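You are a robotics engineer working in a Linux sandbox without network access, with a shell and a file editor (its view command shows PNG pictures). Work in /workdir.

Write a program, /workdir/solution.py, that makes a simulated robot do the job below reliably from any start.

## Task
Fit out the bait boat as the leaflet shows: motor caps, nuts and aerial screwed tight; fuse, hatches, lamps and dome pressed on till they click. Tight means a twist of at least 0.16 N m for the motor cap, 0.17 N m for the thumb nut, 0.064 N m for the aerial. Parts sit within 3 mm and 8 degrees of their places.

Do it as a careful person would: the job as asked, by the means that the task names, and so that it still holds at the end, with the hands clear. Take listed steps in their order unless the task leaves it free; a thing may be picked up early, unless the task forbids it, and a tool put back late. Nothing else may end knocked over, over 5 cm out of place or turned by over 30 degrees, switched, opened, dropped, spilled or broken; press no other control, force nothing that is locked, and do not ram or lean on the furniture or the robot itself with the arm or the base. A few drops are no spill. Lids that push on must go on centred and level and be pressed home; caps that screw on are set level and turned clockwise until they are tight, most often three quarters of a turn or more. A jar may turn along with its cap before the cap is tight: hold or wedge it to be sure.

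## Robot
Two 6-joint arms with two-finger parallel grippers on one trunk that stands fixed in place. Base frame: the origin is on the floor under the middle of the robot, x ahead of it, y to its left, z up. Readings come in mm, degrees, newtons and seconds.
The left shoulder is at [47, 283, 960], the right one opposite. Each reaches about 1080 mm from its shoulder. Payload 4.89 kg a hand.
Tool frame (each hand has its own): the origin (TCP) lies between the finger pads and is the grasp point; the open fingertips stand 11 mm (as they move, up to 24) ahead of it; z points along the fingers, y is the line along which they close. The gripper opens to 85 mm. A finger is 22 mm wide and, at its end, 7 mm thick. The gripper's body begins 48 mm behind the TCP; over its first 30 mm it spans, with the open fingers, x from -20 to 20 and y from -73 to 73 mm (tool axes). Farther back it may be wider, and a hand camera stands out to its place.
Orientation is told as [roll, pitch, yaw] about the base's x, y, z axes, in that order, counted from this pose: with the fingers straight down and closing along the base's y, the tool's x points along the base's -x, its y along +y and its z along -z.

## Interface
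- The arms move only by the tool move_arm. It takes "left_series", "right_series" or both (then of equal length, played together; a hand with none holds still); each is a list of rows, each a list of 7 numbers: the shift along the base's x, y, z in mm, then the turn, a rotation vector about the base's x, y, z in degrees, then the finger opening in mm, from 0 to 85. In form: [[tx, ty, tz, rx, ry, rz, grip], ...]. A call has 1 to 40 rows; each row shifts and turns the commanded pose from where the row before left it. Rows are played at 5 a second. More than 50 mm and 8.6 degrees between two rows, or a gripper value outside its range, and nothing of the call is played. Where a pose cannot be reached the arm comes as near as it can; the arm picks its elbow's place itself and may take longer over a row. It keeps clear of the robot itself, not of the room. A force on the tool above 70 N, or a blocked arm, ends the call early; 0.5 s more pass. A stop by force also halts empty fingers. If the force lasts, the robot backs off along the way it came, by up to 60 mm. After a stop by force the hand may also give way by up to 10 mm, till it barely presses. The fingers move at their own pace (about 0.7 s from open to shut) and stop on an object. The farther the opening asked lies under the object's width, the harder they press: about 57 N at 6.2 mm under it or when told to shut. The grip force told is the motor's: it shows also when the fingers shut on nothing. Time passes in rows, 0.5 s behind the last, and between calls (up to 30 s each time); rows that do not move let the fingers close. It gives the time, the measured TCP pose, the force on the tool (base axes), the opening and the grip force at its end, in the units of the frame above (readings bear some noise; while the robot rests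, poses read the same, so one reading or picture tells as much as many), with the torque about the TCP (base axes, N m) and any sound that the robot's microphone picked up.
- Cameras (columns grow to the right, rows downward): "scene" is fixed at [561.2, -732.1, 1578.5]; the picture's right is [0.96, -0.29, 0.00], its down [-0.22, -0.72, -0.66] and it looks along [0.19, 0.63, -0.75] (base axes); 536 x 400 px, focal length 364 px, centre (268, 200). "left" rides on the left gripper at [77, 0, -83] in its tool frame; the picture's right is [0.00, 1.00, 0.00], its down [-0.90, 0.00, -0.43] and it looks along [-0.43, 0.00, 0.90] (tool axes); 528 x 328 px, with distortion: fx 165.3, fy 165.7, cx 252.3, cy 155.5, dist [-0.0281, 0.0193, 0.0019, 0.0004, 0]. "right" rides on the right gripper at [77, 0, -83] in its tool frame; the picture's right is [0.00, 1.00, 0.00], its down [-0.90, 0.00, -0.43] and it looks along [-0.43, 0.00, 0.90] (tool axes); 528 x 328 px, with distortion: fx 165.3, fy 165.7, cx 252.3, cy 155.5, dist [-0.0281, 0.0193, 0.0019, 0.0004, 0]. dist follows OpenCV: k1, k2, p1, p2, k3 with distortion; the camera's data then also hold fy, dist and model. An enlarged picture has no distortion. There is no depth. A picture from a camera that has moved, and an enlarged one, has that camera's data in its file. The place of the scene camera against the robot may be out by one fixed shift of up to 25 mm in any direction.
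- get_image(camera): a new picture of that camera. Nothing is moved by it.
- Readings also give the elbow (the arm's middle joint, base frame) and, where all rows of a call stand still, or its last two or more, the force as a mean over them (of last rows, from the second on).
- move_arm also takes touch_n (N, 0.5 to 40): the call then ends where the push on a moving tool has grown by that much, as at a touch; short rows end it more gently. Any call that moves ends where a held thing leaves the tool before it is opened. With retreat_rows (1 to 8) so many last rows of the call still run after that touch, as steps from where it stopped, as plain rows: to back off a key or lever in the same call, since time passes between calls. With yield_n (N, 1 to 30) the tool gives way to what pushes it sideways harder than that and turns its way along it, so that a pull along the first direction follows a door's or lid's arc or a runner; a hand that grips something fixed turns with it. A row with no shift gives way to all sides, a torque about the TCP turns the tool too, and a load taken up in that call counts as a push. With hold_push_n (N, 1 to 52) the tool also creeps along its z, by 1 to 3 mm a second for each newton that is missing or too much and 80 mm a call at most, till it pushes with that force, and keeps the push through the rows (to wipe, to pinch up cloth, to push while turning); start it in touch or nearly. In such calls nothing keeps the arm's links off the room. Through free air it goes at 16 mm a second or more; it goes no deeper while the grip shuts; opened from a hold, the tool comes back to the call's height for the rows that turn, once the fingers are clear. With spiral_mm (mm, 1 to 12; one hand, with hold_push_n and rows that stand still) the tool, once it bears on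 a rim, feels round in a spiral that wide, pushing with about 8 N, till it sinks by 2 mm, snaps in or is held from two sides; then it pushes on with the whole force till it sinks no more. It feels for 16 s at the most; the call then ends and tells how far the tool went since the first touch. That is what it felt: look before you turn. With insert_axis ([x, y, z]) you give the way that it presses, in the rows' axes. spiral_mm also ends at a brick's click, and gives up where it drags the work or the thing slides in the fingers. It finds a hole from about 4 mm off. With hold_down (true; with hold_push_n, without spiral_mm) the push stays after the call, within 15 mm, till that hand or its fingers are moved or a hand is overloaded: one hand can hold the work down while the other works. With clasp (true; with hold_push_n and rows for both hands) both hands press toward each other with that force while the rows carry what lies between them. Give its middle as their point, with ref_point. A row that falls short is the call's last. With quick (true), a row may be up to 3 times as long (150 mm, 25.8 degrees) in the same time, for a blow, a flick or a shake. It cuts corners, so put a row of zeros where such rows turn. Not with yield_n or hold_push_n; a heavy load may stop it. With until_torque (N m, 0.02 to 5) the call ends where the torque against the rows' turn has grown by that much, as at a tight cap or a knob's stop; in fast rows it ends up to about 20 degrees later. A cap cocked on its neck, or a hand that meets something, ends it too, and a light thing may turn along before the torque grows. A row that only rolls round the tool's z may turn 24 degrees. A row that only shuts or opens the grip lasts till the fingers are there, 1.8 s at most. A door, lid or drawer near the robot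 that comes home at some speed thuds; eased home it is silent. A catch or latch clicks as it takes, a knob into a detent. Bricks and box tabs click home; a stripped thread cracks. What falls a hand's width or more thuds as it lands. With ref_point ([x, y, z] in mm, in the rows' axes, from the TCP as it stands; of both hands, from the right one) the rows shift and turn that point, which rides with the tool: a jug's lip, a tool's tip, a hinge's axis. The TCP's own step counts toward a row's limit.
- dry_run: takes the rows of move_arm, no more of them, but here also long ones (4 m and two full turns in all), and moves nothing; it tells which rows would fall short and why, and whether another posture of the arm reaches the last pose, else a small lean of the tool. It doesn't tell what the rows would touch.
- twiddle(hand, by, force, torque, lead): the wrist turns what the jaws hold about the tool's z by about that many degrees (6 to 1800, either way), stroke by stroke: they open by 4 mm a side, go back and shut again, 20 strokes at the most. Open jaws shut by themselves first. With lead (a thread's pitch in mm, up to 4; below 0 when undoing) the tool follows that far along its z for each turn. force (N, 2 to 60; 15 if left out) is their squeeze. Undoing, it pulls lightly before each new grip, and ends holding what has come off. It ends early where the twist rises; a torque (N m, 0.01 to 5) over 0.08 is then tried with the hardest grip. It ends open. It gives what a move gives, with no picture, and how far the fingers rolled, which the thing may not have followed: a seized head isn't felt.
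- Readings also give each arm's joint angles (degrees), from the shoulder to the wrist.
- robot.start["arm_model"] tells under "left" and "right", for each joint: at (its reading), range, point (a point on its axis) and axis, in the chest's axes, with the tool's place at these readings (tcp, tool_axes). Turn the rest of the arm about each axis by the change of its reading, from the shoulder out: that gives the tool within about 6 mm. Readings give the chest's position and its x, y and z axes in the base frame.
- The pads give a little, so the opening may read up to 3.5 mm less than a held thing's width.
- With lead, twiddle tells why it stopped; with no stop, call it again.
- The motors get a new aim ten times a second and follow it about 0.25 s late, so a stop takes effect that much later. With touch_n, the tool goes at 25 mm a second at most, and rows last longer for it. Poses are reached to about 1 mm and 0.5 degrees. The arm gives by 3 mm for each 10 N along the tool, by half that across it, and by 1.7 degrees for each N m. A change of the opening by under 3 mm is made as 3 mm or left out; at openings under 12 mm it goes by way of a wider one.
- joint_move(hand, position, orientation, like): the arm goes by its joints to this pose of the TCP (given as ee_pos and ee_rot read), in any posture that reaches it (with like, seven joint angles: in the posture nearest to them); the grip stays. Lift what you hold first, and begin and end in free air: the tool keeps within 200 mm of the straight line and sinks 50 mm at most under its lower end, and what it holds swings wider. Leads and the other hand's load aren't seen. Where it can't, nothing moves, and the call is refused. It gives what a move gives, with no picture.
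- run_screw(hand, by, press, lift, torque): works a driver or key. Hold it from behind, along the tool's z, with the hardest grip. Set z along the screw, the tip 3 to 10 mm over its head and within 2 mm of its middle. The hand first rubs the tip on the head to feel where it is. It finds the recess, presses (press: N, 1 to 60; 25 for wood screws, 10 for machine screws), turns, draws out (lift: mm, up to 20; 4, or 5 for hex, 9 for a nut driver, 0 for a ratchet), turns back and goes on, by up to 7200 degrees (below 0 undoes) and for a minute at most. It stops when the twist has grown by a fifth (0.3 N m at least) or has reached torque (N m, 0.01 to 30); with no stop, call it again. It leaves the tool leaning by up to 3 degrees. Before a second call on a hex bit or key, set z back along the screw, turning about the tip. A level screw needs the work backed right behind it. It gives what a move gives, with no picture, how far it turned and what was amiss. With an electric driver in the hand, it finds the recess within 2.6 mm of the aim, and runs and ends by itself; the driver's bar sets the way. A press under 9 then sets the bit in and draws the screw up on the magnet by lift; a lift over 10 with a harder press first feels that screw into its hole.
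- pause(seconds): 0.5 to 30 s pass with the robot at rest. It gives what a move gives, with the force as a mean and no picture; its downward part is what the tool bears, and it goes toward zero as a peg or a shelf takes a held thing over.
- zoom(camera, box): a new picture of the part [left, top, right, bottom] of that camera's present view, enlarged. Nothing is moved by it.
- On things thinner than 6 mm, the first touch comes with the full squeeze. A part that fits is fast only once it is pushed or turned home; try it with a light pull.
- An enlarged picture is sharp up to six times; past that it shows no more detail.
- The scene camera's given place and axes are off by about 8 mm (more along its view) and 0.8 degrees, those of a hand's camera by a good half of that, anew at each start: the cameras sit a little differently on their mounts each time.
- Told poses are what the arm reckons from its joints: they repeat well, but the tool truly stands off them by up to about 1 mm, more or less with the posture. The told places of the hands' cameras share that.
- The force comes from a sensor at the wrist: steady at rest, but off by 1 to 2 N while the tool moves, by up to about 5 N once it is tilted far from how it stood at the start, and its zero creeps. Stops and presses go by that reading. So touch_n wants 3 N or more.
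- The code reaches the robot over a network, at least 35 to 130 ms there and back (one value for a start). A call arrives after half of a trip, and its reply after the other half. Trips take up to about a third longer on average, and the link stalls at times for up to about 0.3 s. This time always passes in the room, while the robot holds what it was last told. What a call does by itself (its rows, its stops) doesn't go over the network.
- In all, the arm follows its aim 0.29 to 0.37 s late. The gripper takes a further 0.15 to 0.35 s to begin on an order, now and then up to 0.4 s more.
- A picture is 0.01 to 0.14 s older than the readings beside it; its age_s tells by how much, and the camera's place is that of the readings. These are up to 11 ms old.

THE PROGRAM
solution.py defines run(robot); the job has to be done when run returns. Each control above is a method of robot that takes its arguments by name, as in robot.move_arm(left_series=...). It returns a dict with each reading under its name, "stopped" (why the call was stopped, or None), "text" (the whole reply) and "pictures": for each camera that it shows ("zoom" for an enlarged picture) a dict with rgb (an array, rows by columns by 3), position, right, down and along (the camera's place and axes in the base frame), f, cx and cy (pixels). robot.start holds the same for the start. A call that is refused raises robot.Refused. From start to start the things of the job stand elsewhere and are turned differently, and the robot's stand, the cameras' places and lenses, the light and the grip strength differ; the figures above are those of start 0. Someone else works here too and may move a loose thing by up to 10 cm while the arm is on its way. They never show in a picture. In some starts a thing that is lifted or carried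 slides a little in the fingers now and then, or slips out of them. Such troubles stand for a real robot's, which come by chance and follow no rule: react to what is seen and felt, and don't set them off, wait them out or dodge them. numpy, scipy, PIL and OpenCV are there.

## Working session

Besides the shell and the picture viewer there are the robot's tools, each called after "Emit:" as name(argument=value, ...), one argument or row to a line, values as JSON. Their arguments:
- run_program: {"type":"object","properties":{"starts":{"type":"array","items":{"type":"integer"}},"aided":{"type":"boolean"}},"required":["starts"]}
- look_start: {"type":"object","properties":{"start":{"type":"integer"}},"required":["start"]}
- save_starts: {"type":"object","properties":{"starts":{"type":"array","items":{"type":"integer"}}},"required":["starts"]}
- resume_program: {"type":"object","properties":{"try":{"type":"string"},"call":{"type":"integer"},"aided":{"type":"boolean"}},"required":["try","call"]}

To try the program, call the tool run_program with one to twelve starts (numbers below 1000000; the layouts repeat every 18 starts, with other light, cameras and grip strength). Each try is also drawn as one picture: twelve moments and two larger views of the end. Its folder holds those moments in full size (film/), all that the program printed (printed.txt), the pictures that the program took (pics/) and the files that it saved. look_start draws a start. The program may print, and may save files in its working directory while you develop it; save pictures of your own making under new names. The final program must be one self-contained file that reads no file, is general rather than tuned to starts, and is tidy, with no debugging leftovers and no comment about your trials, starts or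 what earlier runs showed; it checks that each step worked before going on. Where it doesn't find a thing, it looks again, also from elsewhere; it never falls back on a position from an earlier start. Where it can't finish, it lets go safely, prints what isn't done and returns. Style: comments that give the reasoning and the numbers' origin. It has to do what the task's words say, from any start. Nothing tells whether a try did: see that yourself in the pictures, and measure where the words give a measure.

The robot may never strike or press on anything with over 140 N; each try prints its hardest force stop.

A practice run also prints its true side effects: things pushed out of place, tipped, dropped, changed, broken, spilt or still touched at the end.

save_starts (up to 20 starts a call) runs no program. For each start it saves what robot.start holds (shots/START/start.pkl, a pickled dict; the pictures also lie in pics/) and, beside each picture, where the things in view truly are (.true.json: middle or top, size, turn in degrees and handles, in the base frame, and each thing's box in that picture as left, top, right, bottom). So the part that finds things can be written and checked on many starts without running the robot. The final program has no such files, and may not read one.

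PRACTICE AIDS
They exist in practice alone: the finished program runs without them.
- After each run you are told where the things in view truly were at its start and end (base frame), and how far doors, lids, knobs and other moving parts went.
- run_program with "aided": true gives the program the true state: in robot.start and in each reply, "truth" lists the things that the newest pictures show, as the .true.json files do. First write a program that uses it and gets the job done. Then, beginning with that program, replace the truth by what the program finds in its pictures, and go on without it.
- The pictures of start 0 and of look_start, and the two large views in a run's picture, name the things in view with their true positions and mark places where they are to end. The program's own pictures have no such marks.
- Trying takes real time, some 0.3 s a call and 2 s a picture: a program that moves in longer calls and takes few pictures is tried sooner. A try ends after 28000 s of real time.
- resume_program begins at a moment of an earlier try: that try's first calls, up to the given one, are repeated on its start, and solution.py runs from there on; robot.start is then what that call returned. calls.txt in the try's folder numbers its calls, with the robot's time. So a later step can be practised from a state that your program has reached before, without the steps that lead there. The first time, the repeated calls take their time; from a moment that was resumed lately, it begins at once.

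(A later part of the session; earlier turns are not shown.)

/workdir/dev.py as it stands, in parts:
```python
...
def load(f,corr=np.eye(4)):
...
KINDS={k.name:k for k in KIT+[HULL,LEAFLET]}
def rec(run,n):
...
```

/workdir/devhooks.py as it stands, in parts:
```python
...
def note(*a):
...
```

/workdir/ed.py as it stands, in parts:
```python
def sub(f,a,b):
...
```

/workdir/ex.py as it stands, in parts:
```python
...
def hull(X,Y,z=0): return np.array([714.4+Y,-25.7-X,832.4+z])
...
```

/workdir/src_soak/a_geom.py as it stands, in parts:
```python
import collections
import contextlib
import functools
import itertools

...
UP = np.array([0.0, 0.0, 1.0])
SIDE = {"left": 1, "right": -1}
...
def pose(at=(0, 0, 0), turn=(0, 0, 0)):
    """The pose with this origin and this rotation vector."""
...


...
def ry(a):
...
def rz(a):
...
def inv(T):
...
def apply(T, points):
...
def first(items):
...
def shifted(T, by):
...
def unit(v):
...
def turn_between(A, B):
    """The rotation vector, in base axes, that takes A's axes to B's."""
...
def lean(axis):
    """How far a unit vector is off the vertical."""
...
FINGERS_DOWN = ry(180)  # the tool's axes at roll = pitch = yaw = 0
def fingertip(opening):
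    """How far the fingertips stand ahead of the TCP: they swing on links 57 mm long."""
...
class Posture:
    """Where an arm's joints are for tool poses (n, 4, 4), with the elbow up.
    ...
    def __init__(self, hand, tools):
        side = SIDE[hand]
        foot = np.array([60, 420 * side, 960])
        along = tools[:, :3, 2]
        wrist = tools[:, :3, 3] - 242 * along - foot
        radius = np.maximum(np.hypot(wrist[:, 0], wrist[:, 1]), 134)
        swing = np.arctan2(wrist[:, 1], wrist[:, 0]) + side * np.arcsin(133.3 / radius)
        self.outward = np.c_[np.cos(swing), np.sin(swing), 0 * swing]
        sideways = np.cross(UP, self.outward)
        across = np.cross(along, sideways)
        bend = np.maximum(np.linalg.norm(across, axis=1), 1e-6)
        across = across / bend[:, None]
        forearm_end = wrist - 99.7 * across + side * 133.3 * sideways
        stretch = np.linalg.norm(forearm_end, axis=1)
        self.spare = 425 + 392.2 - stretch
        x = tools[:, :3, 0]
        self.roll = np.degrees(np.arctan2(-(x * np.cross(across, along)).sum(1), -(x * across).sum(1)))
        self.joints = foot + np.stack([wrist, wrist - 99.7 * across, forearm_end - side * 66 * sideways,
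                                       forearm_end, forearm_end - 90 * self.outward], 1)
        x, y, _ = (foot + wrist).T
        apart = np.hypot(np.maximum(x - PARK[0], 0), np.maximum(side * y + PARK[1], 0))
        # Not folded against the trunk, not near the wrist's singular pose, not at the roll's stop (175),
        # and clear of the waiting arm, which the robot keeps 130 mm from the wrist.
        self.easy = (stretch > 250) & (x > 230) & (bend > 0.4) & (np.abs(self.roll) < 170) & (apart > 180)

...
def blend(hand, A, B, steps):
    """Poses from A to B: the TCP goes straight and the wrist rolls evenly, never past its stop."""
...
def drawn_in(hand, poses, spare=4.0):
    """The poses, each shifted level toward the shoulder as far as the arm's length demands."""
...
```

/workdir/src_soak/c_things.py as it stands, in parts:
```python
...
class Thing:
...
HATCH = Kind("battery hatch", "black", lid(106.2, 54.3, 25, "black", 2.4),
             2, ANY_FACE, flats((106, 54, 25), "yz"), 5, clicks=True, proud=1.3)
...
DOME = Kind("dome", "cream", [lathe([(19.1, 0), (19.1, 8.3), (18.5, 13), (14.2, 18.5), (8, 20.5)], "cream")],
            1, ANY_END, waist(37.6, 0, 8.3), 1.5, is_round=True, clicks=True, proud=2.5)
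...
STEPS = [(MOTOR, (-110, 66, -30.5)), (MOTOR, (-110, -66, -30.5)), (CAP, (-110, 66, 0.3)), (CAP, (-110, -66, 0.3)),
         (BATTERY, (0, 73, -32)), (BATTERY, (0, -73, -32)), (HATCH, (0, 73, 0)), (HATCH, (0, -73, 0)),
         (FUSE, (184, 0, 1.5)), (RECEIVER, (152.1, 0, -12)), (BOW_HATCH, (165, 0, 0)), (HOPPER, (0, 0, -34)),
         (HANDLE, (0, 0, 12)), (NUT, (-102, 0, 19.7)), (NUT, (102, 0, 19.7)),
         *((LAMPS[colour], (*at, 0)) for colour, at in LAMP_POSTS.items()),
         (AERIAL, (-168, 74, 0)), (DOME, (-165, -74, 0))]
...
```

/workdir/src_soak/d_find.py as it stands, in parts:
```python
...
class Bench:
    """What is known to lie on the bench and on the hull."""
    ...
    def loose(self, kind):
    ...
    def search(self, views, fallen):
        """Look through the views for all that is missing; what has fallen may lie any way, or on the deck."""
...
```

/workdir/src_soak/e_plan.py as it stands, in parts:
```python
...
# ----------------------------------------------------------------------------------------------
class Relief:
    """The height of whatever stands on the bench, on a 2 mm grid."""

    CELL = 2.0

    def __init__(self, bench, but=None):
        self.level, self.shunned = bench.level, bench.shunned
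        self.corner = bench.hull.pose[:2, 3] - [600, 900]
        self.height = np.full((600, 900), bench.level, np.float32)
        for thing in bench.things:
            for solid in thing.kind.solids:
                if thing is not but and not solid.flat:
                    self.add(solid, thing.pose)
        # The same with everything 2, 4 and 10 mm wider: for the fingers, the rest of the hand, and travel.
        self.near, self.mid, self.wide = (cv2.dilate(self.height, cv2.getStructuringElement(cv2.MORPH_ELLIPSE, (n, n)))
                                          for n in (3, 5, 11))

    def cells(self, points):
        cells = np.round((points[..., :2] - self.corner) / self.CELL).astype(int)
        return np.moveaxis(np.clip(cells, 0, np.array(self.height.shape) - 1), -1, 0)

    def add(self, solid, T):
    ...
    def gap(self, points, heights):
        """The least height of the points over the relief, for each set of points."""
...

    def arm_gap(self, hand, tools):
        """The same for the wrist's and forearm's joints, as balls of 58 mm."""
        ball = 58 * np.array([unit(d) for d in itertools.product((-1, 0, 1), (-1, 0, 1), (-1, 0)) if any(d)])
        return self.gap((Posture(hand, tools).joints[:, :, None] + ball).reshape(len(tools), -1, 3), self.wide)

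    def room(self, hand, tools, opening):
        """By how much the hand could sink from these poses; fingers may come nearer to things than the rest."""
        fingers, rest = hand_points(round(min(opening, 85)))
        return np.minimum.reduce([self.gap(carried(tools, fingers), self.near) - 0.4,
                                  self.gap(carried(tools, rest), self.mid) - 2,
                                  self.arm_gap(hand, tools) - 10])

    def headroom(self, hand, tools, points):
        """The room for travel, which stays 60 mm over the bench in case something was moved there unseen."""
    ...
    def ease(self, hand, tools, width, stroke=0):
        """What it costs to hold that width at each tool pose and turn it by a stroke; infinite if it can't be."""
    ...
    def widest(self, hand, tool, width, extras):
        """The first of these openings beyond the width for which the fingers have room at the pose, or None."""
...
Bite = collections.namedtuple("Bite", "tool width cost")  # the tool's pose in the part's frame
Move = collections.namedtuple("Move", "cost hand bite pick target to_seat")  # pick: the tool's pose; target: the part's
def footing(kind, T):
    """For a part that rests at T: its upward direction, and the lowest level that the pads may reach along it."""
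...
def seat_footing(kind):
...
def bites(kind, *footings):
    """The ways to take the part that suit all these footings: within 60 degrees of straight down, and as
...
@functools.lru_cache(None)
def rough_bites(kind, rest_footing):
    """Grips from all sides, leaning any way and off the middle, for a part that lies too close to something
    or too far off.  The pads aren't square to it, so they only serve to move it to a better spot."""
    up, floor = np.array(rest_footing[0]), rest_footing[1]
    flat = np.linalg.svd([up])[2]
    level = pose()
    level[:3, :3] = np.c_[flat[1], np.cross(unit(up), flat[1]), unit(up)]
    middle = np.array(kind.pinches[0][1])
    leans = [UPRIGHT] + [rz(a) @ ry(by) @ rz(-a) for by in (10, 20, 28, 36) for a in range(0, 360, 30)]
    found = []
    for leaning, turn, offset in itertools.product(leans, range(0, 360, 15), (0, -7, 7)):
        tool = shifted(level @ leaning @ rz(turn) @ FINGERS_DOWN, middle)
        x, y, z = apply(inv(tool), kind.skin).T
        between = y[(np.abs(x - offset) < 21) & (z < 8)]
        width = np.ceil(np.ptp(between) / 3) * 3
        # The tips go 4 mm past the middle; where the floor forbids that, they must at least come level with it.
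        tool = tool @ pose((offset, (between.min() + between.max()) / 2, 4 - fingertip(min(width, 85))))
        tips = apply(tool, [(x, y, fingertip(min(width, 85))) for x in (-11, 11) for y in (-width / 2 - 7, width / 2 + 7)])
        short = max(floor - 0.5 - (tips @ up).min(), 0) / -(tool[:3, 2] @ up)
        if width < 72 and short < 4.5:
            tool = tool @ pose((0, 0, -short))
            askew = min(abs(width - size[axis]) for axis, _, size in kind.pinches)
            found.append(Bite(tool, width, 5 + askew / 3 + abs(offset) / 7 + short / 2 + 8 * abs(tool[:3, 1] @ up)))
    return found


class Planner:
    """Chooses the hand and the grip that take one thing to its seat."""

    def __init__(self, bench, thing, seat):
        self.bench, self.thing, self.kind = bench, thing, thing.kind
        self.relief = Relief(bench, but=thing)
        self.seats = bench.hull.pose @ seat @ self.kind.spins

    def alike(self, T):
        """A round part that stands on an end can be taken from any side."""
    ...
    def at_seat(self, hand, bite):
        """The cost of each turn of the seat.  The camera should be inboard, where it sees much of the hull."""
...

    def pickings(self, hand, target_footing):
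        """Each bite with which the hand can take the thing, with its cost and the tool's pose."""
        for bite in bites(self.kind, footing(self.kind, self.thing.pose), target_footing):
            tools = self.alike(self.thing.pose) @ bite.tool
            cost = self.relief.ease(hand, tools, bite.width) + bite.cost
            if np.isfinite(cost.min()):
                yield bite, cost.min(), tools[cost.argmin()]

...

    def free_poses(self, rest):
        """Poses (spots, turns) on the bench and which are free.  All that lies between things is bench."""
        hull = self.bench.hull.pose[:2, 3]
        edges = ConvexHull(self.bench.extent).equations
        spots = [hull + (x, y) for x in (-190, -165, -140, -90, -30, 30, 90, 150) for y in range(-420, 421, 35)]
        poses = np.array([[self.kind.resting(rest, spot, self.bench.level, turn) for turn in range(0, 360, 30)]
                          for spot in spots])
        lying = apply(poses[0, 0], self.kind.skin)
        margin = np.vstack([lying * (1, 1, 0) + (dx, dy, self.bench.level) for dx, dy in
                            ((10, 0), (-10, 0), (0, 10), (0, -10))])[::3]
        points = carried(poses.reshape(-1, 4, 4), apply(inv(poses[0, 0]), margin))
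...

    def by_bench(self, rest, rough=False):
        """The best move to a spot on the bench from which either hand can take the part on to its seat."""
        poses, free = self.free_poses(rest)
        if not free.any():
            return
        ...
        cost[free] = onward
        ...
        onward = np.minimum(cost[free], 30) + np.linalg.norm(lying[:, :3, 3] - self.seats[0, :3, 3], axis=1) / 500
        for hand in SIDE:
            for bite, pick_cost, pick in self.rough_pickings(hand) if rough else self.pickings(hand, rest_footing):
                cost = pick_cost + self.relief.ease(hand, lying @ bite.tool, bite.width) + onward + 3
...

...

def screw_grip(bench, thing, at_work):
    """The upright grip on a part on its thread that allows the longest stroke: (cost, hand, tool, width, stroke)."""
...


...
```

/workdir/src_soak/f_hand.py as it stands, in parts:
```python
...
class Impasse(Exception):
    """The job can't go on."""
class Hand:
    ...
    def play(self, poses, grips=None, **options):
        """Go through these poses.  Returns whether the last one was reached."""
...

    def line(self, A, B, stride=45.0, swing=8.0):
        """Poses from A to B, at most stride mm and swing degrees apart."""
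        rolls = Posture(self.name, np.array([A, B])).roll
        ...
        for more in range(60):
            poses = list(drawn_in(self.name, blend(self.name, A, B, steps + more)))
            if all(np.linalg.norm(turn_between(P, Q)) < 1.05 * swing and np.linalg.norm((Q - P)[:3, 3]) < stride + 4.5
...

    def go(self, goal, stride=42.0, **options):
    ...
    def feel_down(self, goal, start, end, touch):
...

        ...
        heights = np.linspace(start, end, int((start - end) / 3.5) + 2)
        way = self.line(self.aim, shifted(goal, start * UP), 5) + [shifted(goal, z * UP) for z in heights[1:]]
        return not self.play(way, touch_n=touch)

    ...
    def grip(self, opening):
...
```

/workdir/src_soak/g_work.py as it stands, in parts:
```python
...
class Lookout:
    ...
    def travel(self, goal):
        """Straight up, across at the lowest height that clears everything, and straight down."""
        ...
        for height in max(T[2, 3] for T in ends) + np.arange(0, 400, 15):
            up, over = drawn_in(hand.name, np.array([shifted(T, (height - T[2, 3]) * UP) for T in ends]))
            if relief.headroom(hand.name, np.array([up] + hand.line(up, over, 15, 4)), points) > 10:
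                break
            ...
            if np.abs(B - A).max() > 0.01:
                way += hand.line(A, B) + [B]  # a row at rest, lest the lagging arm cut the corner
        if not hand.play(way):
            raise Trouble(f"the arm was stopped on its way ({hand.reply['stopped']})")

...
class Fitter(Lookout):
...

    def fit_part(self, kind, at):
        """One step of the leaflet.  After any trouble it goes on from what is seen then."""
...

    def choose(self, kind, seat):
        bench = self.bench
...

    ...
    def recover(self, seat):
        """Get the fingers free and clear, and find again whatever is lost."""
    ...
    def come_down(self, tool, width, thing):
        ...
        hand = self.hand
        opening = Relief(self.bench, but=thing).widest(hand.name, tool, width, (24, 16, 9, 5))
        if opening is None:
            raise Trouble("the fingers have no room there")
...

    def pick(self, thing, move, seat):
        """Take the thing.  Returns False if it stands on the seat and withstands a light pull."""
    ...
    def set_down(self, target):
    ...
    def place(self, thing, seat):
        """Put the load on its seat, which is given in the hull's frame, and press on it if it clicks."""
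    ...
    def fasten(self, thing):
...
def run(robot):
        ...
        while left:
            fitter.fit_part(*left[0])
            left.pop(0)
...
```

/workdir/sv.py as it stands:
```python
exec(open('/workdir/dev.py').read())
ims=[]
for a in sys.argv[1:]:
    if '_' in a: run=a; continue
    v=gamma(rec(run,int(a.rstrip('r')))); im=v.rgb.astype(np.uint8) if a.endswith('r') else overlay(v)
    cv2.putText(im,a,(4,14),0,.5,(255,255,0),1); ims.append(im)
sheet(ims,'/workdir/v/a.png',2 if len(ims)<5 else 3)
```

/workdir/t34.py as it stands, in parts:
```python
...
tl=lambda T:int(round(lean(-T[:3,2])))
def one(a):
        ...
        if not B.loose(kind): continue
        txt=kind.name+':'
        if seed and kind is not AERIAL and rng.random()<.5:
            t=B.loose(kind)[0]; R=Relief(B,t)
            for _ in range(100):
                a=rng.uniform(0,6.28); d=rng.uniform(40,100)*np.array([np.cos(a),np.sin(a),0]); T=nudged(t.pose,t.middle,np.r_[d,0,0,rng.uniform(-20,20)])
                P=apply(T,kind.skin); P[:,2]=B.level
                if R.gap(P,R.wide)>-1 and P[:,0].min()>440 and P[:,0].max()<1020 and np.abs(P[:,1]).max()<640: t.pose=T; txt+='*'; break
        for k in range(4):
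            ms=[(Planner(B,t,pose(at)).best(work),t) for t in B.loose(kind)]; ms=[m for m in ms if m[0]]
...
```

```bash
cd /workdir; cp -r src src_ctx7; cat ed.py; cat > e1.py <<'E'
from ed import *
sub('a_geom','''        self.joints = foot + np.stack([wrist, wrist - 99.7 * across, forearm_end - side * 66 * sideways,
                                       forearm_end, forearm_end - 90 * self.outward], 1)
''','''        to_foot = -forearm_end / stretch[:, None]
        cos = np.clip((392.2 ** 2 + stretch ** 2 - 425 ** 2) / (2 * 392.2 * stretch), -1, 1)[:, None]
        to_elbow = cos * to_foot + np.sqrt(1 - cos ** 2) * np.cross(sideways, to_foot)
        # Points along the links' axes; each housing of the wrist juts 20 mm past its joint.
        self.bones = foot + np.stack([*(wrist + d * along for d in (40, -20)), *(wrist - d * across for d in (60, 120)),
                                      *(forearm_end + side * d * sideways for d in (-88, -34, 20)),
                                      *(forearm_end + d * to_elbow for d in range(50, 301, 50))], 1)
''')
between('e_plan','    def __init__(self, bench, but=None):','    def cells(','''    def __init__(self, bench, but=None, snug=False):
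        self.level, self.shunned = bench.level, bench.shunned
        self.corner = bench.hull.pose[:2, 3] - [600, 900]
        self.height = np.full((600, 900), bench.level, np.float32)
        for thing in bench.things:
            for solid in thing.kind.solids:
                if thing is not but and not solid.flat:
                    self.add(solid, thing.pose)
        # The same with everything 2, 4 and 10 mm wider: for the fingers, the rest of the hand, and travel.
        self.near, self.mid, self.wide = (widened(self.height, cells - snug) for cells in (1, 2, 5))
        # The lowest place for the arm's axes: its wrist and forearm are 39 mm in radius, 54 at the corners.
        coarse = np.max([self.height[i::3, j::3] for i in range(3) for j in range(3)], 0)
        ball = [widened(coarse, cells) + np.sqrt(57 ** 2 - (6 * cells - 9) ** 2) for cells in (3, 5, 7, 9)]
        self.for_arm = np.max(ball, 0).repeat(3, 0).repeat(3, 1)

''')
sub('e_plan','''class Relief:''','''def widened(heights, cells):
    return cv2.dilate(heights, cv2.getStructuringElement(cv2.MORPH_ELLIPSE, (2 * cells + 1, 2 * cells + 1)))


class Relief:''')
between('e_plan','    def arm_gap(','    def room(','''    def arm_gap(self, hand, tools):
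        return self.gap(Posture(hand, tools).bones, self.for_arm)

''')
sub('e_plan','self.arm_gap(hand, tools) - 10])','self.arm_gap(hand, tools) - 3])')
between('e_plan','def rough_bites(','class Planner:','''def rough_bites(kind, rest_footing, draw):
    """Grips from all sides, leaning any way and off the middle, for a part that lies too close to something
    or too far off.  The pads aren't square to it, so they only serve to move it to a better spot.

    Draw 0 is a regular set.  Further draws are scattered round it, and take the part nearer to its top.
    """
    up, floor = np.array(rest_footing[0]), rest_footing[1]
    flat = np.linalg.svd([up])[2]
    level = pose()
    level[:3, :3] = np.c_[flat[1], np.cross(unit(up), flat[1]), unit(up)]
    _, middle, size = kind.pinches[0]
    leans = [(0, 0), *itertools.product((10, 20, 28, 36), range(0, 360, 30))]
    wishes = np.array([(*leaning, turn, offset, 0.0) for leaning in leans
                       for turn in range(0, 360, 15) for offset in (0, -7, 7)])
    if draw:
        higher = max(np.abs(up) @ size / 2 - 6, 0)
        wishes += np.random.default_rng(draw).uniform((-6, -15, -7, -2, 0), (8, 15, 7, 2, higher), wishes.shape)
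    found = []
    for by, toward, turn, offset, higher in wishes:
        tool = shifted(level @ rz(toward) @ ry(by) @ rz(turn - toward) @ FINGERS_DOWN, middle + higher * up)
        x, y, z = apply(inv(tool), kind.skin).T
        between = y[(np.abs(x - offset) < 21) & (z < 8)]
        width = np.ceil(np.ptp(between) / 3) * 3
        if width < 72:
            # The tips go 4 mm past that point; where the floor forbids it, they must at least come level with it.
            tip = fingertip(width)
            tool = tool @ pose((offset, (between.min() + between.max()) / 2, 4 - tip))
            corners = apply(tool, [(x, side * (width / 2 + 7), tip) for x in (-11, 11) for side in (-1, 1)])
            short = max(floor - 0.5 - (corners @ up).min(), 0) / -(tool[:3, 2] @ up)
            askew = min(abs(width - size[axis]) for axis, _, size in kind.pinches)
            cost = 5 + askew / 3 + abs(offset) / 7 + short / 2 + higher / 8 + 8 * abs(tool[:3, 1] @ up)
            if short < 4.5:
                found.append(Bite(tool @ pose((0, 0, -short)), width, cost))
    return found


''')
between('e_plan','    def pickings(','    def free_poses(','''    def pickings(self, target_footing):
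        """Each way to take the thing that also suits that footing."""
        for hand, bite in itertools.product(SIDE, bites(self.kind, footing(self.kind, self.thing.pose), target_footing)):
            tools = self.alike(self.thing.pose) @ bite.tool
            cost = self.relief.ease(hand, tools, bite.width) + bite.cost
            if np.isfinite(cost.min()):
                yield Move(cost.min(), hand, bite, tools[cost.argmin()], None, False)

    def rough_pickings(self, draw):
        """The few easiest rough ones.  After the first draw they need only just fit, since the hand comes
        down ready to stop at a touch."""
        relief, found = Relief(self.bench, but=self.thing, snug=draw > 0), []
        choice = sorted(rough_bites(self.kind, footing(self.kind, self.thing.pose), draw), key=lambda bite: bite.width)
        for width, group in itertools.groupby(choice, lambda bite: bite.width):
            group = list(group)
            tools = self.thing.pose @ np.array([bite.tool for bite in group])
            for hand in SIDE:
                cost = relief.ease(hand, tools, width) + [bite.cost for bite in group]
                found += [Move(cost[k], hand, group[k], tools[k], None, False)
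                          for k in np.argsort(cost)[:3] if np.isfinite(cost[k])]
        return sorted(found, key=first)[:8]

    def direct(self):
        for move in self.pickings(seat_footing(self.kind)):
            cost = move.cost + self.at_seat(move.hand, move.bite)
            if np.isfinite(cost.min()):
                yield move._replace(cost=cost.min(), target=self.seats[cost.argmin()], to_seat=True)

''')
sub('e_plan','''    def by_bench(self, rest, rough=False):
        """The best move to a spot on the bench from which either hand can take the part on to its seat."""
        poses, free = self.free_poses(rest)
''','''    def by_bench(self, rest, pickings):
        """For each picking, the best spot on the bench from which either hand can take the part on to its seat."""
        if not pickings:
            return
        poses, free = self.free_poses(rest)
''')
between('e_plan','''        for hand in SIDE:
            for bite, pick_cost, pick in''','def screw_grip(','''        for move in pickings:
            cost = move.cost + self.relief.ease(move.hand, lying @ move.bite.tool, move.bite.width) + onward + 3
            if np.isfinite(cost.min()):
                yield move._replace(cost=cost.min(), target=lying[cost.argmin()])

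    def best(self, at_work):
        """The easiest move, or None.  It is a little easier to go on with the hand that is at work."""
        def rating(move):
            return move.cost + (move.hand != at_work)

        moves = list(self.direct())
        for rest in self.kind.rests:
            if abs(rest[2, 2] + 1) > 0.1 and min(map(rating, moves), default=np.inf) > 17:
                moves += self.by_bench(rest, list(self.pickings(footing(self.kind, rest))))
        as_it_lies = shifted(self.thing.pose, -self.thing.pose[:3, 3])
        for draw in range(5):
            if not moves or (draw == 0 and min(map(rating, moves)) > 22):
                moves += self.by_bench(as_it_lies, self.rough_pickings(draw))
        return min(moves, key=rating, default=None)


''')
sub('f_hand','''        """Poses from A to B, at most stride mm and swing degrees apart."""''','''        """Poses from A to B, about stride mm and swing degrees apart, drawn in where the arm is too short."""''')
sub('f_hand','def line(self, A, B, stride=45.0, swing=8.0):','def line(self, A, B, stride=42.0, swing=8.0):')
between('f_hand','            poses = list(drawn_in(self.name, blend','    def go(','''            poses = list(drawn_in(self.name, np.array([A, *blend(self.name, A, B, steps + more)])))
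            if all(np.linalg.norm(turn_between(P, Q)) < 1.05 * swing and np.linalg.norm((Q - P)[:3, 3]) < stride + 3
                   for P, Q in zip(poses, poses[1:])):
                break
        return poses[1:]

''')
sub('f_hand','''        way = self.line(self.aim, shifted(goal, start * UP), 5) + [shifted(goal, z * UP) for z in heights[1:]]
        return not self.play(way, touch_n=touch)''','''        down = drawn_in(self.name, np.array([shifted(goal, z * UP) for z in heights[1:]]), spare=2)
        return not self.play([*self.line(self.aim, shifted(goal, start * UP), 5), *down], touch_n=touch)''')
sub('g_work','''            up, over = drawn_in(hand.name, np.array([shifted(T, (height - T[2, 3]) * UP) for T in ends]))
            if relief.headroom(hand.name, np.array([up] + hand.line(up, over, 15, 4)), points) > 10:''','''            up, over = (shifted(T, (height - T[2, 3]) * UP) for T in ends)
            if relief.headroom(hand.name, np.array(hand.line(up, up) + hand.line(up, over, 15, 4)), points) > 10:''')
sub('g_work','''                way += hand.line(A, B) + [B]  # a row at rest, lest the lagging arm cut the corner''','''                way += hand.line(A, B)
                way.append(way[-1])  # a row at rest, lest the lagging arm cut the corner''')
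sub('g_work','''        opening = Relief(self.bench, but=thing).widest(hand.name, tool, width, (24, 16, 9, 5))
        if opening is None:''','''        opening = (Relief(self.bench, but=thing).widest(hand.name, tool, width, (24, 16, 9, 5))
                   or Relief(self.bench, but=thing, snug=True).widest(hand.name, tool, width, [5]))
        if opening is None:''')
E
python3 e1.py; cat > t40.py <<'E'
from dev import *
import time
v=rec('016_start15',101); B=v.bench
d=[t for t in B.things if t.kind.name=='dome'][0]
t=time.time(); Relief(B); print('relief',time.time()-t)
t=time.time(); m=Planner(B,d,pose((-165,-74,0))).best('left'); print(time.time()-t)
print(m.cost,m.hand,m.bite.width,m.bite.cost,lean(-m.pick[:3,2]),m.pick,m.target[:3,3])
for k in range(5): print(k,[(m.hand,round(m.cost,1),round(lean(-m.pick[:3,2]))) for m in Planner(B,d,pose((-165,-74,0))).rough_pickings(k)])
v=rec('016_start17',89); B=v.bench
lampT=[t for t in B.things if t.kind.name=='red lamp'][0]
m=Planner(B,lampT,pose((100,74,0))).best('right')
print(m.cost,m.to_seat,m.pick[:3,3],m.pick[:3,2])
print(Posture('right',m.pick[None]).bones[0])
E
python3 t40.py
```

```text
def sub(f,a,b):
    f='/workdir/src/'+f+'.py' if '/' not in f and '.' not in f else f
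    s=open(f).read(); assert s.count(a)==1,(f,a,s.count(a)); open(f,'w').write(s.replace(a,b))
def between(f,a,b,new):
    f='/workdir/src/'+f+'.py' if '/' not in f and '.' not in f else f
    s=open(f).read(); assert s.count(a)==1,(f,a,s.count(a)); i=s.index(a); j=s.index(b,i) if b else len(s); open(f,'w').write(s[:i]+new+s[j:])
relief 0.03312826156616211
4.489583969116211
15.604579594368332 left 39.0 7.743817072966085 4.107507689666566 [[  1.    -0.06  -0.07 865.46]
 [ -0.06  -1.     0.01  23.68]
 [ -0.07  -0.    -1.   765.31]
 [  0.     0.     0.     1.  ]] [574.26 234.78 740.19]
0 []
1 [('left', np.float64(10.0), 4)]
2 [('left', np.float64(10.1), 5)]
3 []
4 [('left', np.float64(11.0), 6), ('left', np.float64(12.3), 16)]
11.28663607244703 True [ 859.89 -446.24  768.39] [ 0.39  0.32 -0.87]
[[ 782.06 -510.62  943.33]
 [ 758.95 -529.74  995.29]
 [ 712.34 -504.58  960.72]
 [ 658.03 -485.8   943.47]
 [ 661.6  -534.96  949.31]
 [ 643.95 -586.    949.31]
 [ 626.3  -637.03  949.31]
 [ 599.56 -606.62  984.82]
 [ 566.29 -595.11 1020.32]
 [ 533.02 -583.61 1055.83]
 [ 499.75 -572.1  1091.34]
 [ 466.49 -560.59 1126.84]
 [ 433.22 -549.09 1162.35]]
```

```bash
cd /workdir; (timeout 570 python3 t34.py 0,1 > soak2.txt &) ; cat > t40.py <<'E'
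from dev import *
v=rec('016_start15',101); B=v.bench
d=[t for t in B.things if t.kind.name=='dome'][0]
B.things=[t for t in B.things if t.seat is None]
P=Planner(B,d,pose((-165,-74,0)))
print([(m.hand,round(m.cost,1),round(lean(-m.pick[:3,2]))) for m in P.pickings(footing(DOME,d.pose))])
print([(m.hand,round(m.cost,1),round(lean(-m.pick[:3,2]))) for m in P.rough_pickings(0)])
E
python3 t40.py; sleep 200; cat soak2.txt
```

```text
[('left', np.float64(1.8), 0), ('left', np.float64(1.8), 0), ('right', np.float64(2.6), 0), ('right', np.float64(2.6), 0)]
[('left', np.float64(5.9), 0), ('left', np.float64(6.3), 0), ('left', np.float64(6.6), 0), ('right', np.float64(6.7), 0), ('right', np.float64(7.1), 0), ('right', np.float64(7.4), 0)]
1/0 fuse:r0/0(16)>r45/45(13) red lamp:~r0/0(22)>r45/45(11) aerial:r15/15(4) dome:~r0/0(14)>r0/0(2)
2/0 thumb nut:r15/15(5) white lamp:r15/15(16)>l45/45(11) aerial:r15/15(4) dome:r15/15(4)
3/0 fuse:r30/60(14) white lamp:r0/0(14)>r45/45(11) green lamp:~r0/0(22)>r45/45(11) aerial:l15/15(4) dome:r30/30(8)
4/0 fuse:r30/60(14) aerial:l15/15(5) dome:l15/15(4)
5/0 fuse:r30/60(15) red lamp:r0/0(14)>r45/45(11) aerial:r15/15(4) dome:r15/15(6)
6/0 battery hatch:~l20/20(24)>l0/0(0) fuse:r30/60(14) white lamp:r0/0(14)>l45/45(11) aerial:r15/15(4)
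7/0 fuse:r0/0(16)>r45/45(13) red lamp:r0/0(15)>r45/45(11) aerial:r15/15(4)
8/0 fuse:l0/0(16)>l45/45(13) thumb nut:~r10/10(15)>r0/0(2) white lamp:~l10/10(26)>l45/45(11) red lamp:r0/0(14)>r45/45(11) aerial:r15/15(5)
9/0 fuse:r0/0(16)>r45/45(13) white lamp:r30/60(13) green lamp:r0/0(14)>r45/45(11) red lamp:r0/0(15)>r45/45(11) aerial:l15/15(4)
10/0 fuse:r45/45(13) receiver:~r20/20(16)>r0/0(0) white lamp:r30/60(13) green lamp:~r10/10(24)>r45/45(11) red lamp:r0/0(14)>r45/45(11) aerial:l15/15(4)
11/0 battery hatch:~l10/10(13)>l0/0(0) hopper:r45/45(12) green lamp:r0/0(14)>r45/45(11) red lamp:r0/0(14)>r45/45(11)
12/0 red lamp:r0/0(14)>r45/45(11)
13/0 fuse:r0/0(16)>r45/45(13) aerial:r15/15(4)
14/0 fuse:r30/60(14) green lamp:r0/0(14)>r45/45(11) red lamp:r0/0(14)>r45/45(11)
15/0 fuse:r45/45(13) green lamp:r0/0(14)>r45/45(11) aerial:r15/15(5) dome:~l10/10(16)>l0/0(2)
16/0 battery hatch:l30/30(5) fuse:r30/60(15) aerial:l15/15(5)
17/0 fuse:~r0/0(22)>r45/45(13) hopper:r30/30(11) aerial:r15/15(5)
```

```bash
cd /workdir; ps aux | grep t34 | head -3; sed -n '/^class Planner/,/^def screw_grip/p' src/e_plan.py; cat build.py
```

```text
agent     6792  0.0  0.0   4320  2624 ?        S    19:27   0:00 grep t34
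class Planner:
    """Chooses the hand and the grip that take one thing to its seat."""

    def __init__(self, bench, thing, seat):
        self.bench, self.thing, self.kind = bench, thing, thing.kind
        self.relief = Relief(bench, but=thing)
        self.seats = bench.hull.pose @ seat @ self.kind.spins

    def alike(self, T):
        """A round part that stands on an end can be taken from any side."""
        return T @ self.kind.spins if self.kind.is_round and abs(T[2, 2]) > 0.9 else T[None]

    def at_seat(self, hand, bite):
        """The cost of each turn of the seat.  The camera should be inboard, where it sees much of the hull."""
        tools = self.seats @ bite.tool
        upright = bite.tool[2, 2] < -0.99
        cost = self.relief.ease(hand, tools, bite.width, 60 if self.kind.tight and upright else 0)
        eyes = (tools @ CAMERA_IN_TOOL)[:, :2, 3]
        return (cost + np.linalg.norm(eyes - self.bench.hull.pose[:2, 3], axis=1) / 300
                + (2 if self.kind.tight and not upright else 0))

    def pickings(self, target_footing):
        """Each way to take the thing that also suits that footing."""
        for hand, bite in itertools.product(SIDE, bites(self.kind, footing(self.kind, self.thing.pose), target_footing)):
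            tools = self.alike(self.thing.pose) @ bite.tool
            cost = self.relief.ease(hand, tools, bite.width) + bite.cost
            if np.isfinite(cost.min()):
                yield Move(cost.min(), hand, bite, tools[cost.argmin()], None, False)

    def rough_pickings(self, draw):
        """The few easiest rough ones.  After the first draw they need only just fit, since the hand comes
        down ready to stop at a touch."""
        relief, found = Relief(self.bench, but=self.thing, snug=draw > 0), []
        choice = sorted(rough_bites(self.kind, footing(self.kind, self.thing.pose), draw), key=lambda bite: bite.width)
        for width, group in itertools.groupby(choice, lambda bite: bite.width):
            group = list(group)
            tools = self.thing.pose @ np.array([bite.tool for bite in group])
            for hand in SIDE:
                cost = relief.ease(hand, tools, width) + [bite.cost for bite in group]
                found += [Move(cost[k], hand, group[k], tools[k], None, False)
                          for k in np.argsort(cost)[:3] if np.isfinite(cost[k])]
        return sorted(found, key=first)[:8]

    def direct(self):
        for move in self.pickings(seat_footing(self.kind)):
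            cost = move.cost + self.at_seat(move.hand, move.bite)
            if np.isfinite(cost.min()):
                yield move._replace(cost=cost.min(), target=self.seats[cost.argmin()], to_seat=True)

    def free_poses(self, rest):
        """Poses (spots, turns) on the bench and which are free.  All that lies between things is bench."""
        hull = self.bench.hull.pose[:2, 3]
        edges = ConvexHull(self.bench.extent).equations
        spots = [hull + (x, y) for x in (-190, -165, -140, -90, -30, 30, 90, 150) for y in range(-420, 421, 35)]
        poses = np.array([[self.kind.resting(rest, spot, self.bench.level, turn) for turn in range(0, 360, 30)]
                          for spot in spots])
        lying = apply(poses[0, 0], self.kind.skin)
        margin = np.vstack([lying * (1, 1, 0) + (dx, dy, self.bench.level) for dx, dy in
                            ((10, 0), (-10, 0), (0, 10), (0, -10))])[::3]
        points = carried(poses.reshape(-1, 4, 4), apply(inv(poses[0, 0]), margin))
        free = ((self.relief.gap(points, self.relief.mid) > -1)
                & ((points[..., :2] @ edges[:, :2].T + edges[:, 2]).max((1, 2)) < 8)).reshape(poses.shape[:2])
        return poses[free.any(1)], free[free.any(1)]

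    def by_bench(self, rest, pickings):
        """For each picking, the best spot on the bench from which either hand can take the part on to its seat."""
        if not pickings:
            return
        poses, free = self.free_poses(rest)
        if not free.any():
            return
        lying, rest_footing = poses[free], footing(self.kind, rest)
        onward = np.full(len(lying), np.inf)
        for hand, bite in itertools.product(SIDE, bites(self.kind, rest_footing, seat_footing(self.kind))):
            seat_cost = self.at_seat(hand, bite).min() + bite.cost
            if seat_cost < onward.max():
                onward = np.minimum(onward, self.relief.ease(hand, lying @ bite.tool, bite.width) + seat_cost)
        cost = np.full(free.shape, np.inf)
        cost[free] = onward
        if len(self.alike(rest)) > 1:
            cost[:] = cost.min(1, keepdims=True)
        # With no way on from anywhere, a spot near the seat is at least a step toward it.
        onward = np.minimum(cost[free], 30) + np.linalg.norm(lying[:, :3, 3] - self.seats[0, :3, 3], axis=1) / 500
        for move in pickings:
            cost = move.cost + self.relief.ease(move.hand, lying @ move.bite.tool, move.bite.width) + onward + 3
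            if np.isfinite(cost.min()):
                yield move._replace(cost=cost.min(), target=lying[cost.argmin()])

    def best(self, at_work):
        """The easiest move, or None.  It is a little easier to go on with the hand that is at work."""
        def rating(move):
            return move.cost + (move.hand != at_work)

        moves = list(self.direct())
        for rest in self.kind.rests:
            if abs(rest[2, 2] + 1) > 0.1 and min(map(rating, moves), default=np.inf) > 17:
                moves += self.by_bench(rest, list(self.pickings(footing(self.kind, rest))))
        as_it_lies = shifted(self.thing.pose, -self.thing.pose[:3, 3])
        for draw in range(5):
            if not moves or (draw == 0 and min(map(rating, moves)) > 22):
                moves += self.by_bench(as_it_lies, self.rough_pickings(draw))
        return min(moves, key=rating, default=None)


def screw_grip(bench, thing, at_work):
"""python3 build.py final | dev [subsets-dict]"""
import glob,sys
src=''.join(open(f).read() for f in sorted(glob.glob('/workdir/src/*.py')))
if sys.argv[1]=='final':
    src=''.join(l for l in src.splitlines(True) if not l.rstrip().endswith('#D'))
else:
    src+='\n\nSUBSETS = '+(sys.argv[2] if len(sys.argv)>2 else '{}')+'\nRAMP = '+(sys.argv[3] if len(sys.argv)>3 else 'False')+'\n'+open('/workdir/devhooks.py').read()
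compile(src,'solution.py','exec')
open('/workdir/solution.py','w').write(src)
print(len(src.splitlines()),'lines')
```

```bash
cd /workdir; cat > e2.py <<'E'
from ed import *
sub('a_geom','import contextlib\n','import contextlib\nimport copy\n')
sub('e_plan','''        self.seats = bench.hull.pose @ seat @ self.kind.spins
''','''        self.seats = bench.hull.pose @ seat @ self.kind.spins
        self.as_it_lies = shifted(thing.pose, -thing.pose[:3, 3])
''')
sub('e_plan','''        as_it_lies = shifted(self.thing.pose, -self.thing.pose[:3, 3])
        for draw''','''        for draw''')
sub('e_plan','self.by_bench(as_it_lies, self.rough','self.by_bench(self.as_it_lies, self.rough')
sub('e_plan','''def screw_grip(''','''def way_out(bench, thing, seat, steps_before):
    """A move to a roomier spot, if the parts of those steps would stand in the way of every square grip."""
    later = copy.copy(bench)
    later.things = bench.things + [Thing(kind, bench.hull.pose @ pose(at)) for kind, at in steps_before]
    then, lying = Planner(later, thing, seat), footing(thing.kind, thing.pose)
    if any(then.pickings(lying)):
        return None
    pickings = list(Planner(bench, thing, seat).pickings(lying))
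    return min(then.by_bench(then.as_it_lies, pickings), key=first, default=None)


def screw_grip(''')
between('g_work','    def fit_part(','    def choose(','''    def fit_part(self, steps):
        """The first of these steps of the leaflet.  After any trouble it goes on from what is seen then."""
        kind, seat = steps[0][0], pose(steps[0][1])
        thing, troubled = None, False
        self.bench.shunned, self.dropped = [], False
        for attempt in range(14):
            try:
                if troubled:
                    self.recover(seat)
                    troubled = False
                if kind is HATCH and thing is None and attempt < 3:
                    self.clear_the_sides(steps)
                if thing is None or thing.seat is None:
                    thing, move = self.choose(kind, seat)
                    if not self.pick(thing, move, seat):
                        thing.seat, thing.fast = seat, kind.clicks
                    elif move.to_seat:
                        self.place(thing, inv(self.bench.hull.pose) @ move.target)
                    else:
                        self.set_down(move.target)
                        continue
                return self.fasten(thing)
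            except Trouble as trouble:
                print(f"{kind.name}: {trouble}")
                note("TROUBLE", kind.name, trouble)  #D
                self.bench.shunned.append((self.hand.name, self.goal))
                troubled = True
        raise Impasse(f"the {kind.name} could not be fitted")

    def clear_the_sides(self, steps):
        """The battery hatches raise the hull's sides, so what they would hem in is moved away first."""
        for k, (kind, at) in enumerate(steps):
            for thing in self.bench.loose(kind):
                move = way_out(self.bench, thing, pose(at), steps[:k]) if thing in self.bench.things else None
                if move: note("WAY OUT", kind.name, move.hand, round(move.cost, 1), thing.middle, move.target[:3, 3])  #D
                if move and self.pick(thing, move, pose(at)):
                    self.set_down(move.target)

''')
sub('g_work','fitter.fit_part(*left[0])','fitter.fit_part(left)')
sub('/workdir/t34.py','''        txt=kind.name+':'
''','''        txt=kind.name+':'
        if kind is HATCH:
            rest=STEPS[STEPS.index((kind,at)):]
            for k,(k2,a2) in enumerate(rest):
                for t in B.loose(k2):
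                    m=way_out(B,t,pose(a2),rest[:k])
                    if m: out.append(f'[OUT {k2.name} {m.hand[0]}{tl(m.pick)} {m.cost:.0f} {m.target[:2,3].round()}]'); t.pose=m.target
''')
E
python3 e2.py; (timeout 570 python3 t34.py 0,1 > soak2.txt &) ; grep -n -B6 -A12 "TROUBLE white" runs/016_start17/log.txt | cut -c1-200; sleep 150; cat soak2.txt
```

```text
370-1142.5 stroke 2160 24.7 [-0.14 -0.16 -0.46] [ 0.2 -0.2 -0.4] [ 0.3  0.  -0.5] -0.04 [-0.06  0.07  0.03] []
371-1147.2 stroke 2172 24.3 [-0.37 -0.26 -0.46] [-0.8 -0.2  0.1] [ 0.   0.3 -1. ] -0.08 [-0.07  0.09 -0.32] ['stopped in row 3 (right hand): the torque grew by the amount asked; the commanded pose is 
372-1163.5 twiddle [ 761.8 -127.1  878.7] [0.6 0.3 0.7] [-0.03  0.08 -0.04] ['fingers rolled: 16.0', 'strokes: 2', 'stopped: the twist at the wrist rose to the torque asked for']
373-1166.3 MOVE white lamp right cost 10.8 to seat lean 45 45 [ 583.92 -260.63  750.64]
374-1169.7    [v079]
375-1169.7 review white lamp [0.2  0.87] 0.37 0.55 True
376:1169.7 TROUBLE white lamp it isn't where it was seen
377-1172.3 looking for ['white lamp'] at [ 584.6  -273.7   739.89]
378-1176.9    [v080]
379-1176.9 review block [-1.3  -0.95] 0.96 0.14 False
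380-1176.9 review green lamp [-0.77  0.79] 1.0 0.44 False
381-1176.9 found white lamp [(np.float64(0.34), 0.69), (np.float64(0.25), 0.8)]
382-1176.9 MOVE white lamp right cost 11.0 to seat lean 45 45 [ 582.92 -261.56  750.64]
383-1182.6    [v081]
384-1182.6 review white lamp [-3.03 -1.68] 0.97 0.59 True
385-1182.6 seen [ 582.89 -261.67  750.64] [-3.03 -1.68 -0.  ] 14.0
386-1194.0 came down [-0.29 -0.69  0.57] 45.3 [0.  0.4 0.3] None
387-1195.6 gripped 20.9 for 21.3 [-0.1  0.4  0.5]
388-1201.0    [v082]
1/0 [OUT dome r0 8 [577. 149.]] fuse:r0/0(16)>r45/45(13) red lamp:~r0/0(22)>r45/45(11) aerial:r15/15(4)
2/0 thumb nut:r15/15(5) white lamp:r15/15(16)>l45/45(11) aerial:r15/15(4) dome:r15/15(4)
3/0 fuse:r30/60(14) white lamp:r0/0(14)>r45/45(11) green lamp:~r0/0(22)>r45/45(11) aerial:l15/15(4) dome:r30/30(8)
4/0 fuse:r30/60(14) aerial:l15/15(5) dome:l15/15(4)
5/0 fuse:r30/60(15) red lamp:r0/0(14)>r45/45(11) aerial:r15/15(4) dome:r15/15(6)
6/0 battery hatch:~l20/20(24)>l0/0(0) fuse:r30/60(14) white lamp:r0/0(14)>l45/45(11) aerial:r15/15(4)
7/0 fuse:r0/0(16)>r45/45(13) red lamp:r0/0(15)>r45/45(11) aerial:r15/15(4)
8/0 fuse:l0/0(16)>l45/45(13) thumb nut:~r10/10(15)>r0/0(2) white lamp:~l10/10(26)>l45/45(11) red lamp:r0/0(14)>r45/45(11) aerial:r15/15(5)
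9/0 fuse:r0/0(16)>r45/45(13) white lamp:r30/60(13) green lamp:r0/0(14)>r45/45(11) red lamp:r0/0(15)>r45/45(11) aerial:l15/15(4)
10/0 fuse:r45/45(13) receiver:~r20/20(16)>r0/0(0) white lamp:r30/60(13) green lamp:~r10/10(24)>r45/45(11) red lamp:r0/0(14)>r45/45(11) aerial:l15/15(4)
11/0 battery hatch:~l10/10(13)>l0/0(0) hopper:r45/45(12) green lamp:r0/0(14)>r45/45(11) red lamp:r0/0(14)>r45/45(11)
12/0 red lamp:r0/0(14)>r45/45(11)
13/0 fuse:r0/0(16)>r45/45(13) aerial:r15/15(4)
14/0 fuse:r30/60(14) green lamp:r0/0(14)>r45/45(11) red lamp:r0/0(14)>r45/45(11)
15/0 fuse:r45/45(13) green lamp:r0/0(14)>r45/45(11) aerial:r15/15(5) dome:~l10/10(16)>l0/0(2)
16/0 battery hatch:l30/30(5) fuse:r30/60(15) aerial:l15/15(5)
17/0 fuse:~r0/0(22)>r45/45(13) hopper:r30/30(11) aerial:r15/15(5)
```

```bash
cd /workdir; cat > t40.py <<'E'
from dev import *
L=pickle.load(open('layouts.pkl','rb'))
sh=lambda ms:[(m.hand[0],round(float(m.cost),1),round(lean(-m.pick[:3,2]))) for m in sorted(ms,key=first)[:4]]
for st in (15,1,8,10,3,17):
  B=Bench(L[st][0][1]); B.things+=[Thing(KINDS[n],T.copy()) for n,T in L[st][1:]]; B.search([],False)
  for i,(kind,at) in enumerate(STEPS):
    if i in (0,6,10):
      print(st,'before step',i)
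      for k,(k2,a2) in enumerate(STEPS):
        if k>=max(i,6):
          for t in B.loose(k2):
            P=Planner(B,t,pose(a2)); sq=list(P.pickings(footing(k2,t.pose)))
            if not sq or (k2 is DOME and st in(1,15)): print('   ',k2.name,t.middle.round(),sh(sq),sh(P.rough_pickings(0)))
    if B.loose(kind): t=B.loose(kind)[0]; t.seat=pose(at); t.pose=B.hull.pose@t.seat
E
python3 t40.py;  python3 sv.py 016_start17 79 80 81
```

```text
15 before step 0
    dome [857.  24. 750.] [('l', 1.8, 0), ('l', 1.8, 0), ('r', 2.6, 0), ('r', 2.6, 0)] [('l', 5.9, 0), ('l', 6.3, 0), ('l', 6.6, 0), ('r', 6.7, 0)]
15 before step 6
    dome [857.  24. 750.] [] [('l', 8.1, 0), ('r', 9.1, 0), ('l', 9.7, 10), ('l', 10.1, 10)]
15 before step 10
    dome [857.  24. 750.] [] []
1 before step 0
    red lamp [ 565. -114.  751.] [] [('l', 7.9, 0), ('r', 7.9, 0), ('l', 8.1, 0), ('r', 8.4, 0)]
    dome [874. -13. 751.] [('r', 2.5, 0), ('r', 2.5, 0)] [('r', 6.6, 0), ('r', 6.6, 0), ('r', 6.6, 0), ('l', 7.9, 0)]
1 before step 6
    red lamp [ 565. -114.  751.] [] [('l', 7.9, 0), ('r', 7.9, 0), ('l', 8.1, 0), ('r', 8.4, 0)]
    dome [874. -13. 751.] [('r', 2.8, 0), ('r', 2.8, 0)] [('r', 6.9, 0), ('r', 7.0, 0), ('r', 7.3, 0), ('l', 8.9, 0)]
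1 before step 10
    red lamp [ 565. -114.  751.] [] [('l', 7.9, 0), ('r', 7.9, 0), ('l', 8.1, 0), ('r', 8.4, 0)]
    dome [874. -13. 751.] [('r', 3.3, 0), ('r', 3.3, 0)] [('r', 7.4, 0), ('r', 7.7, 0), ('r', 7.8, 0)]
8 before step 0
    fuse [ 620. -239.  745.] [] [('l', 7.3, 0), ('r', 7.3, 0), ('r', 7.3, 0), ('l', 7.4, 0)]
    receiver [ 914. -124.  757.] [] [('r', 7.1, 0), ('r', 7.4, 0), ('r', 7.8, 0), ('r', 8.0, 0)]
    thumb nut [647. -43. 746.] [] [('l', 9.7, 10), ('r', 9.7, 10), ('l', 10.0, 10), ('r', 10.0, 10)]
    thumb nut [647. -43. 746.] [] [('l', 9.7, 10), ('r', 9.7, 10), ('l', 10.0, 10), ('r', 10.0, 10)]
    white lamp [989. 154. 752.] [] [('l', 11.3, 20), ('l', 11.5, 10), ('l', 11.7, 20)]
8 before step 6
    receiver [ 914. -124.  757.] [] [('r', 7.4, 0), ('r', 7.8, 0), ('r', 7.8, 0), ('r', 8.0, 0)]
    thumb nut [647. -43. 746.] [] [('l', 9.4, 10), ('r', 9.4, 10), ('l', 9.7, 10), ('r', 9.7, 10)]
    thumb nut [647. -43. 746.] [] [('l', 9.4, 10), ('r', 9.4, 10), ('l', 9.7, 10), ('r', 9.7, 10)]
    white lamp [989. 154. 752.] [] [('l', 11.3, 20), ('l', 11.5, 10), ('l', 11.7, 20)]
8 before step 10
    thumb nut [647. -43. 746.] [] [('l', 9.7, 10), ('r', 9.7, 10)]
    thumb nut [647. -43. 746.] [] [('l', 9.7, 10), ('r', 9.7, 10)]
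    white lamp [989. 154. 752.] [] [('l', 11.3, 20), ('l', 11.5, 10), ('l', 11.7, 20)]
10 before step 0
    receiver [995. -56. 756.] [] [('r', 11.3, 20), ('r', 12.1, 20), ('r', 12.2, 20), ('r', 12.8, 20)]
    green lamp [ 986. -152.  751.] [] [('r', 8.9, 20), ('r', 9.1, 20), ('r', 9.2, 20), ('r', 9.4, 20)]
10 before step 6
    receiver [995. -56. 756.] [] [('r', 11.3, 20), ('r', 12.1, 20), ('r', 12.2, 20), ('r', 12.8, 20)]
    green lamp [ 986. -152.  751.] [] [('r', 8.9, 20), ('r', 9.1, 20), ('r', 9.2, 20), ('r', 9.4, 20)]
10 before step 10
    green lamp [ 986. -152.  751.] [] [('r', 8.9, 20), ('r', 9.1, 20), ('r', 9.2, 20), ('r', 9.4, 20)]
3 before step 0
    green lamp [ 777. -254.  751.] [] [('r', 7.9, 0), ('r', 7.9, 0), ('r', 8.4, 10), ('r', 8.9, 0)]
3 before step 6
    green lamp [ 777. -254.  751.] [] [('r', 7.9, 0), ('r', 7.9, 0), ('r', 8.4, 10), ('r', 8.9, 0)]
3 before step 10
    green lamp [ 777. -254.  751.] [] [('r', 7.9, 0), ('r', 8.4, 10), ('r', 8.4, 10), ('r', 8.9, 0)]
17 before step 0
    fuse [ 623. -480.  744.] [] [('r', 6.6, 0), ('r', 7.0, 0), ('r', 7.6, 0), ('r', 8.9, 0)]
17 before step 6
    fuse [ 623. -480.  744.] [] [('r', 6.6, 0), ('r', 7.0, 0), ('r', 7.6, 0), ('r', 8.9, 0)]
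17 before step 10
    handle [613.  81. 777.] [] [('l', 5.0, 0), ('r', 5.1, 0), ('l', 5.5, 10), ('l', 5.5, 10)]
```

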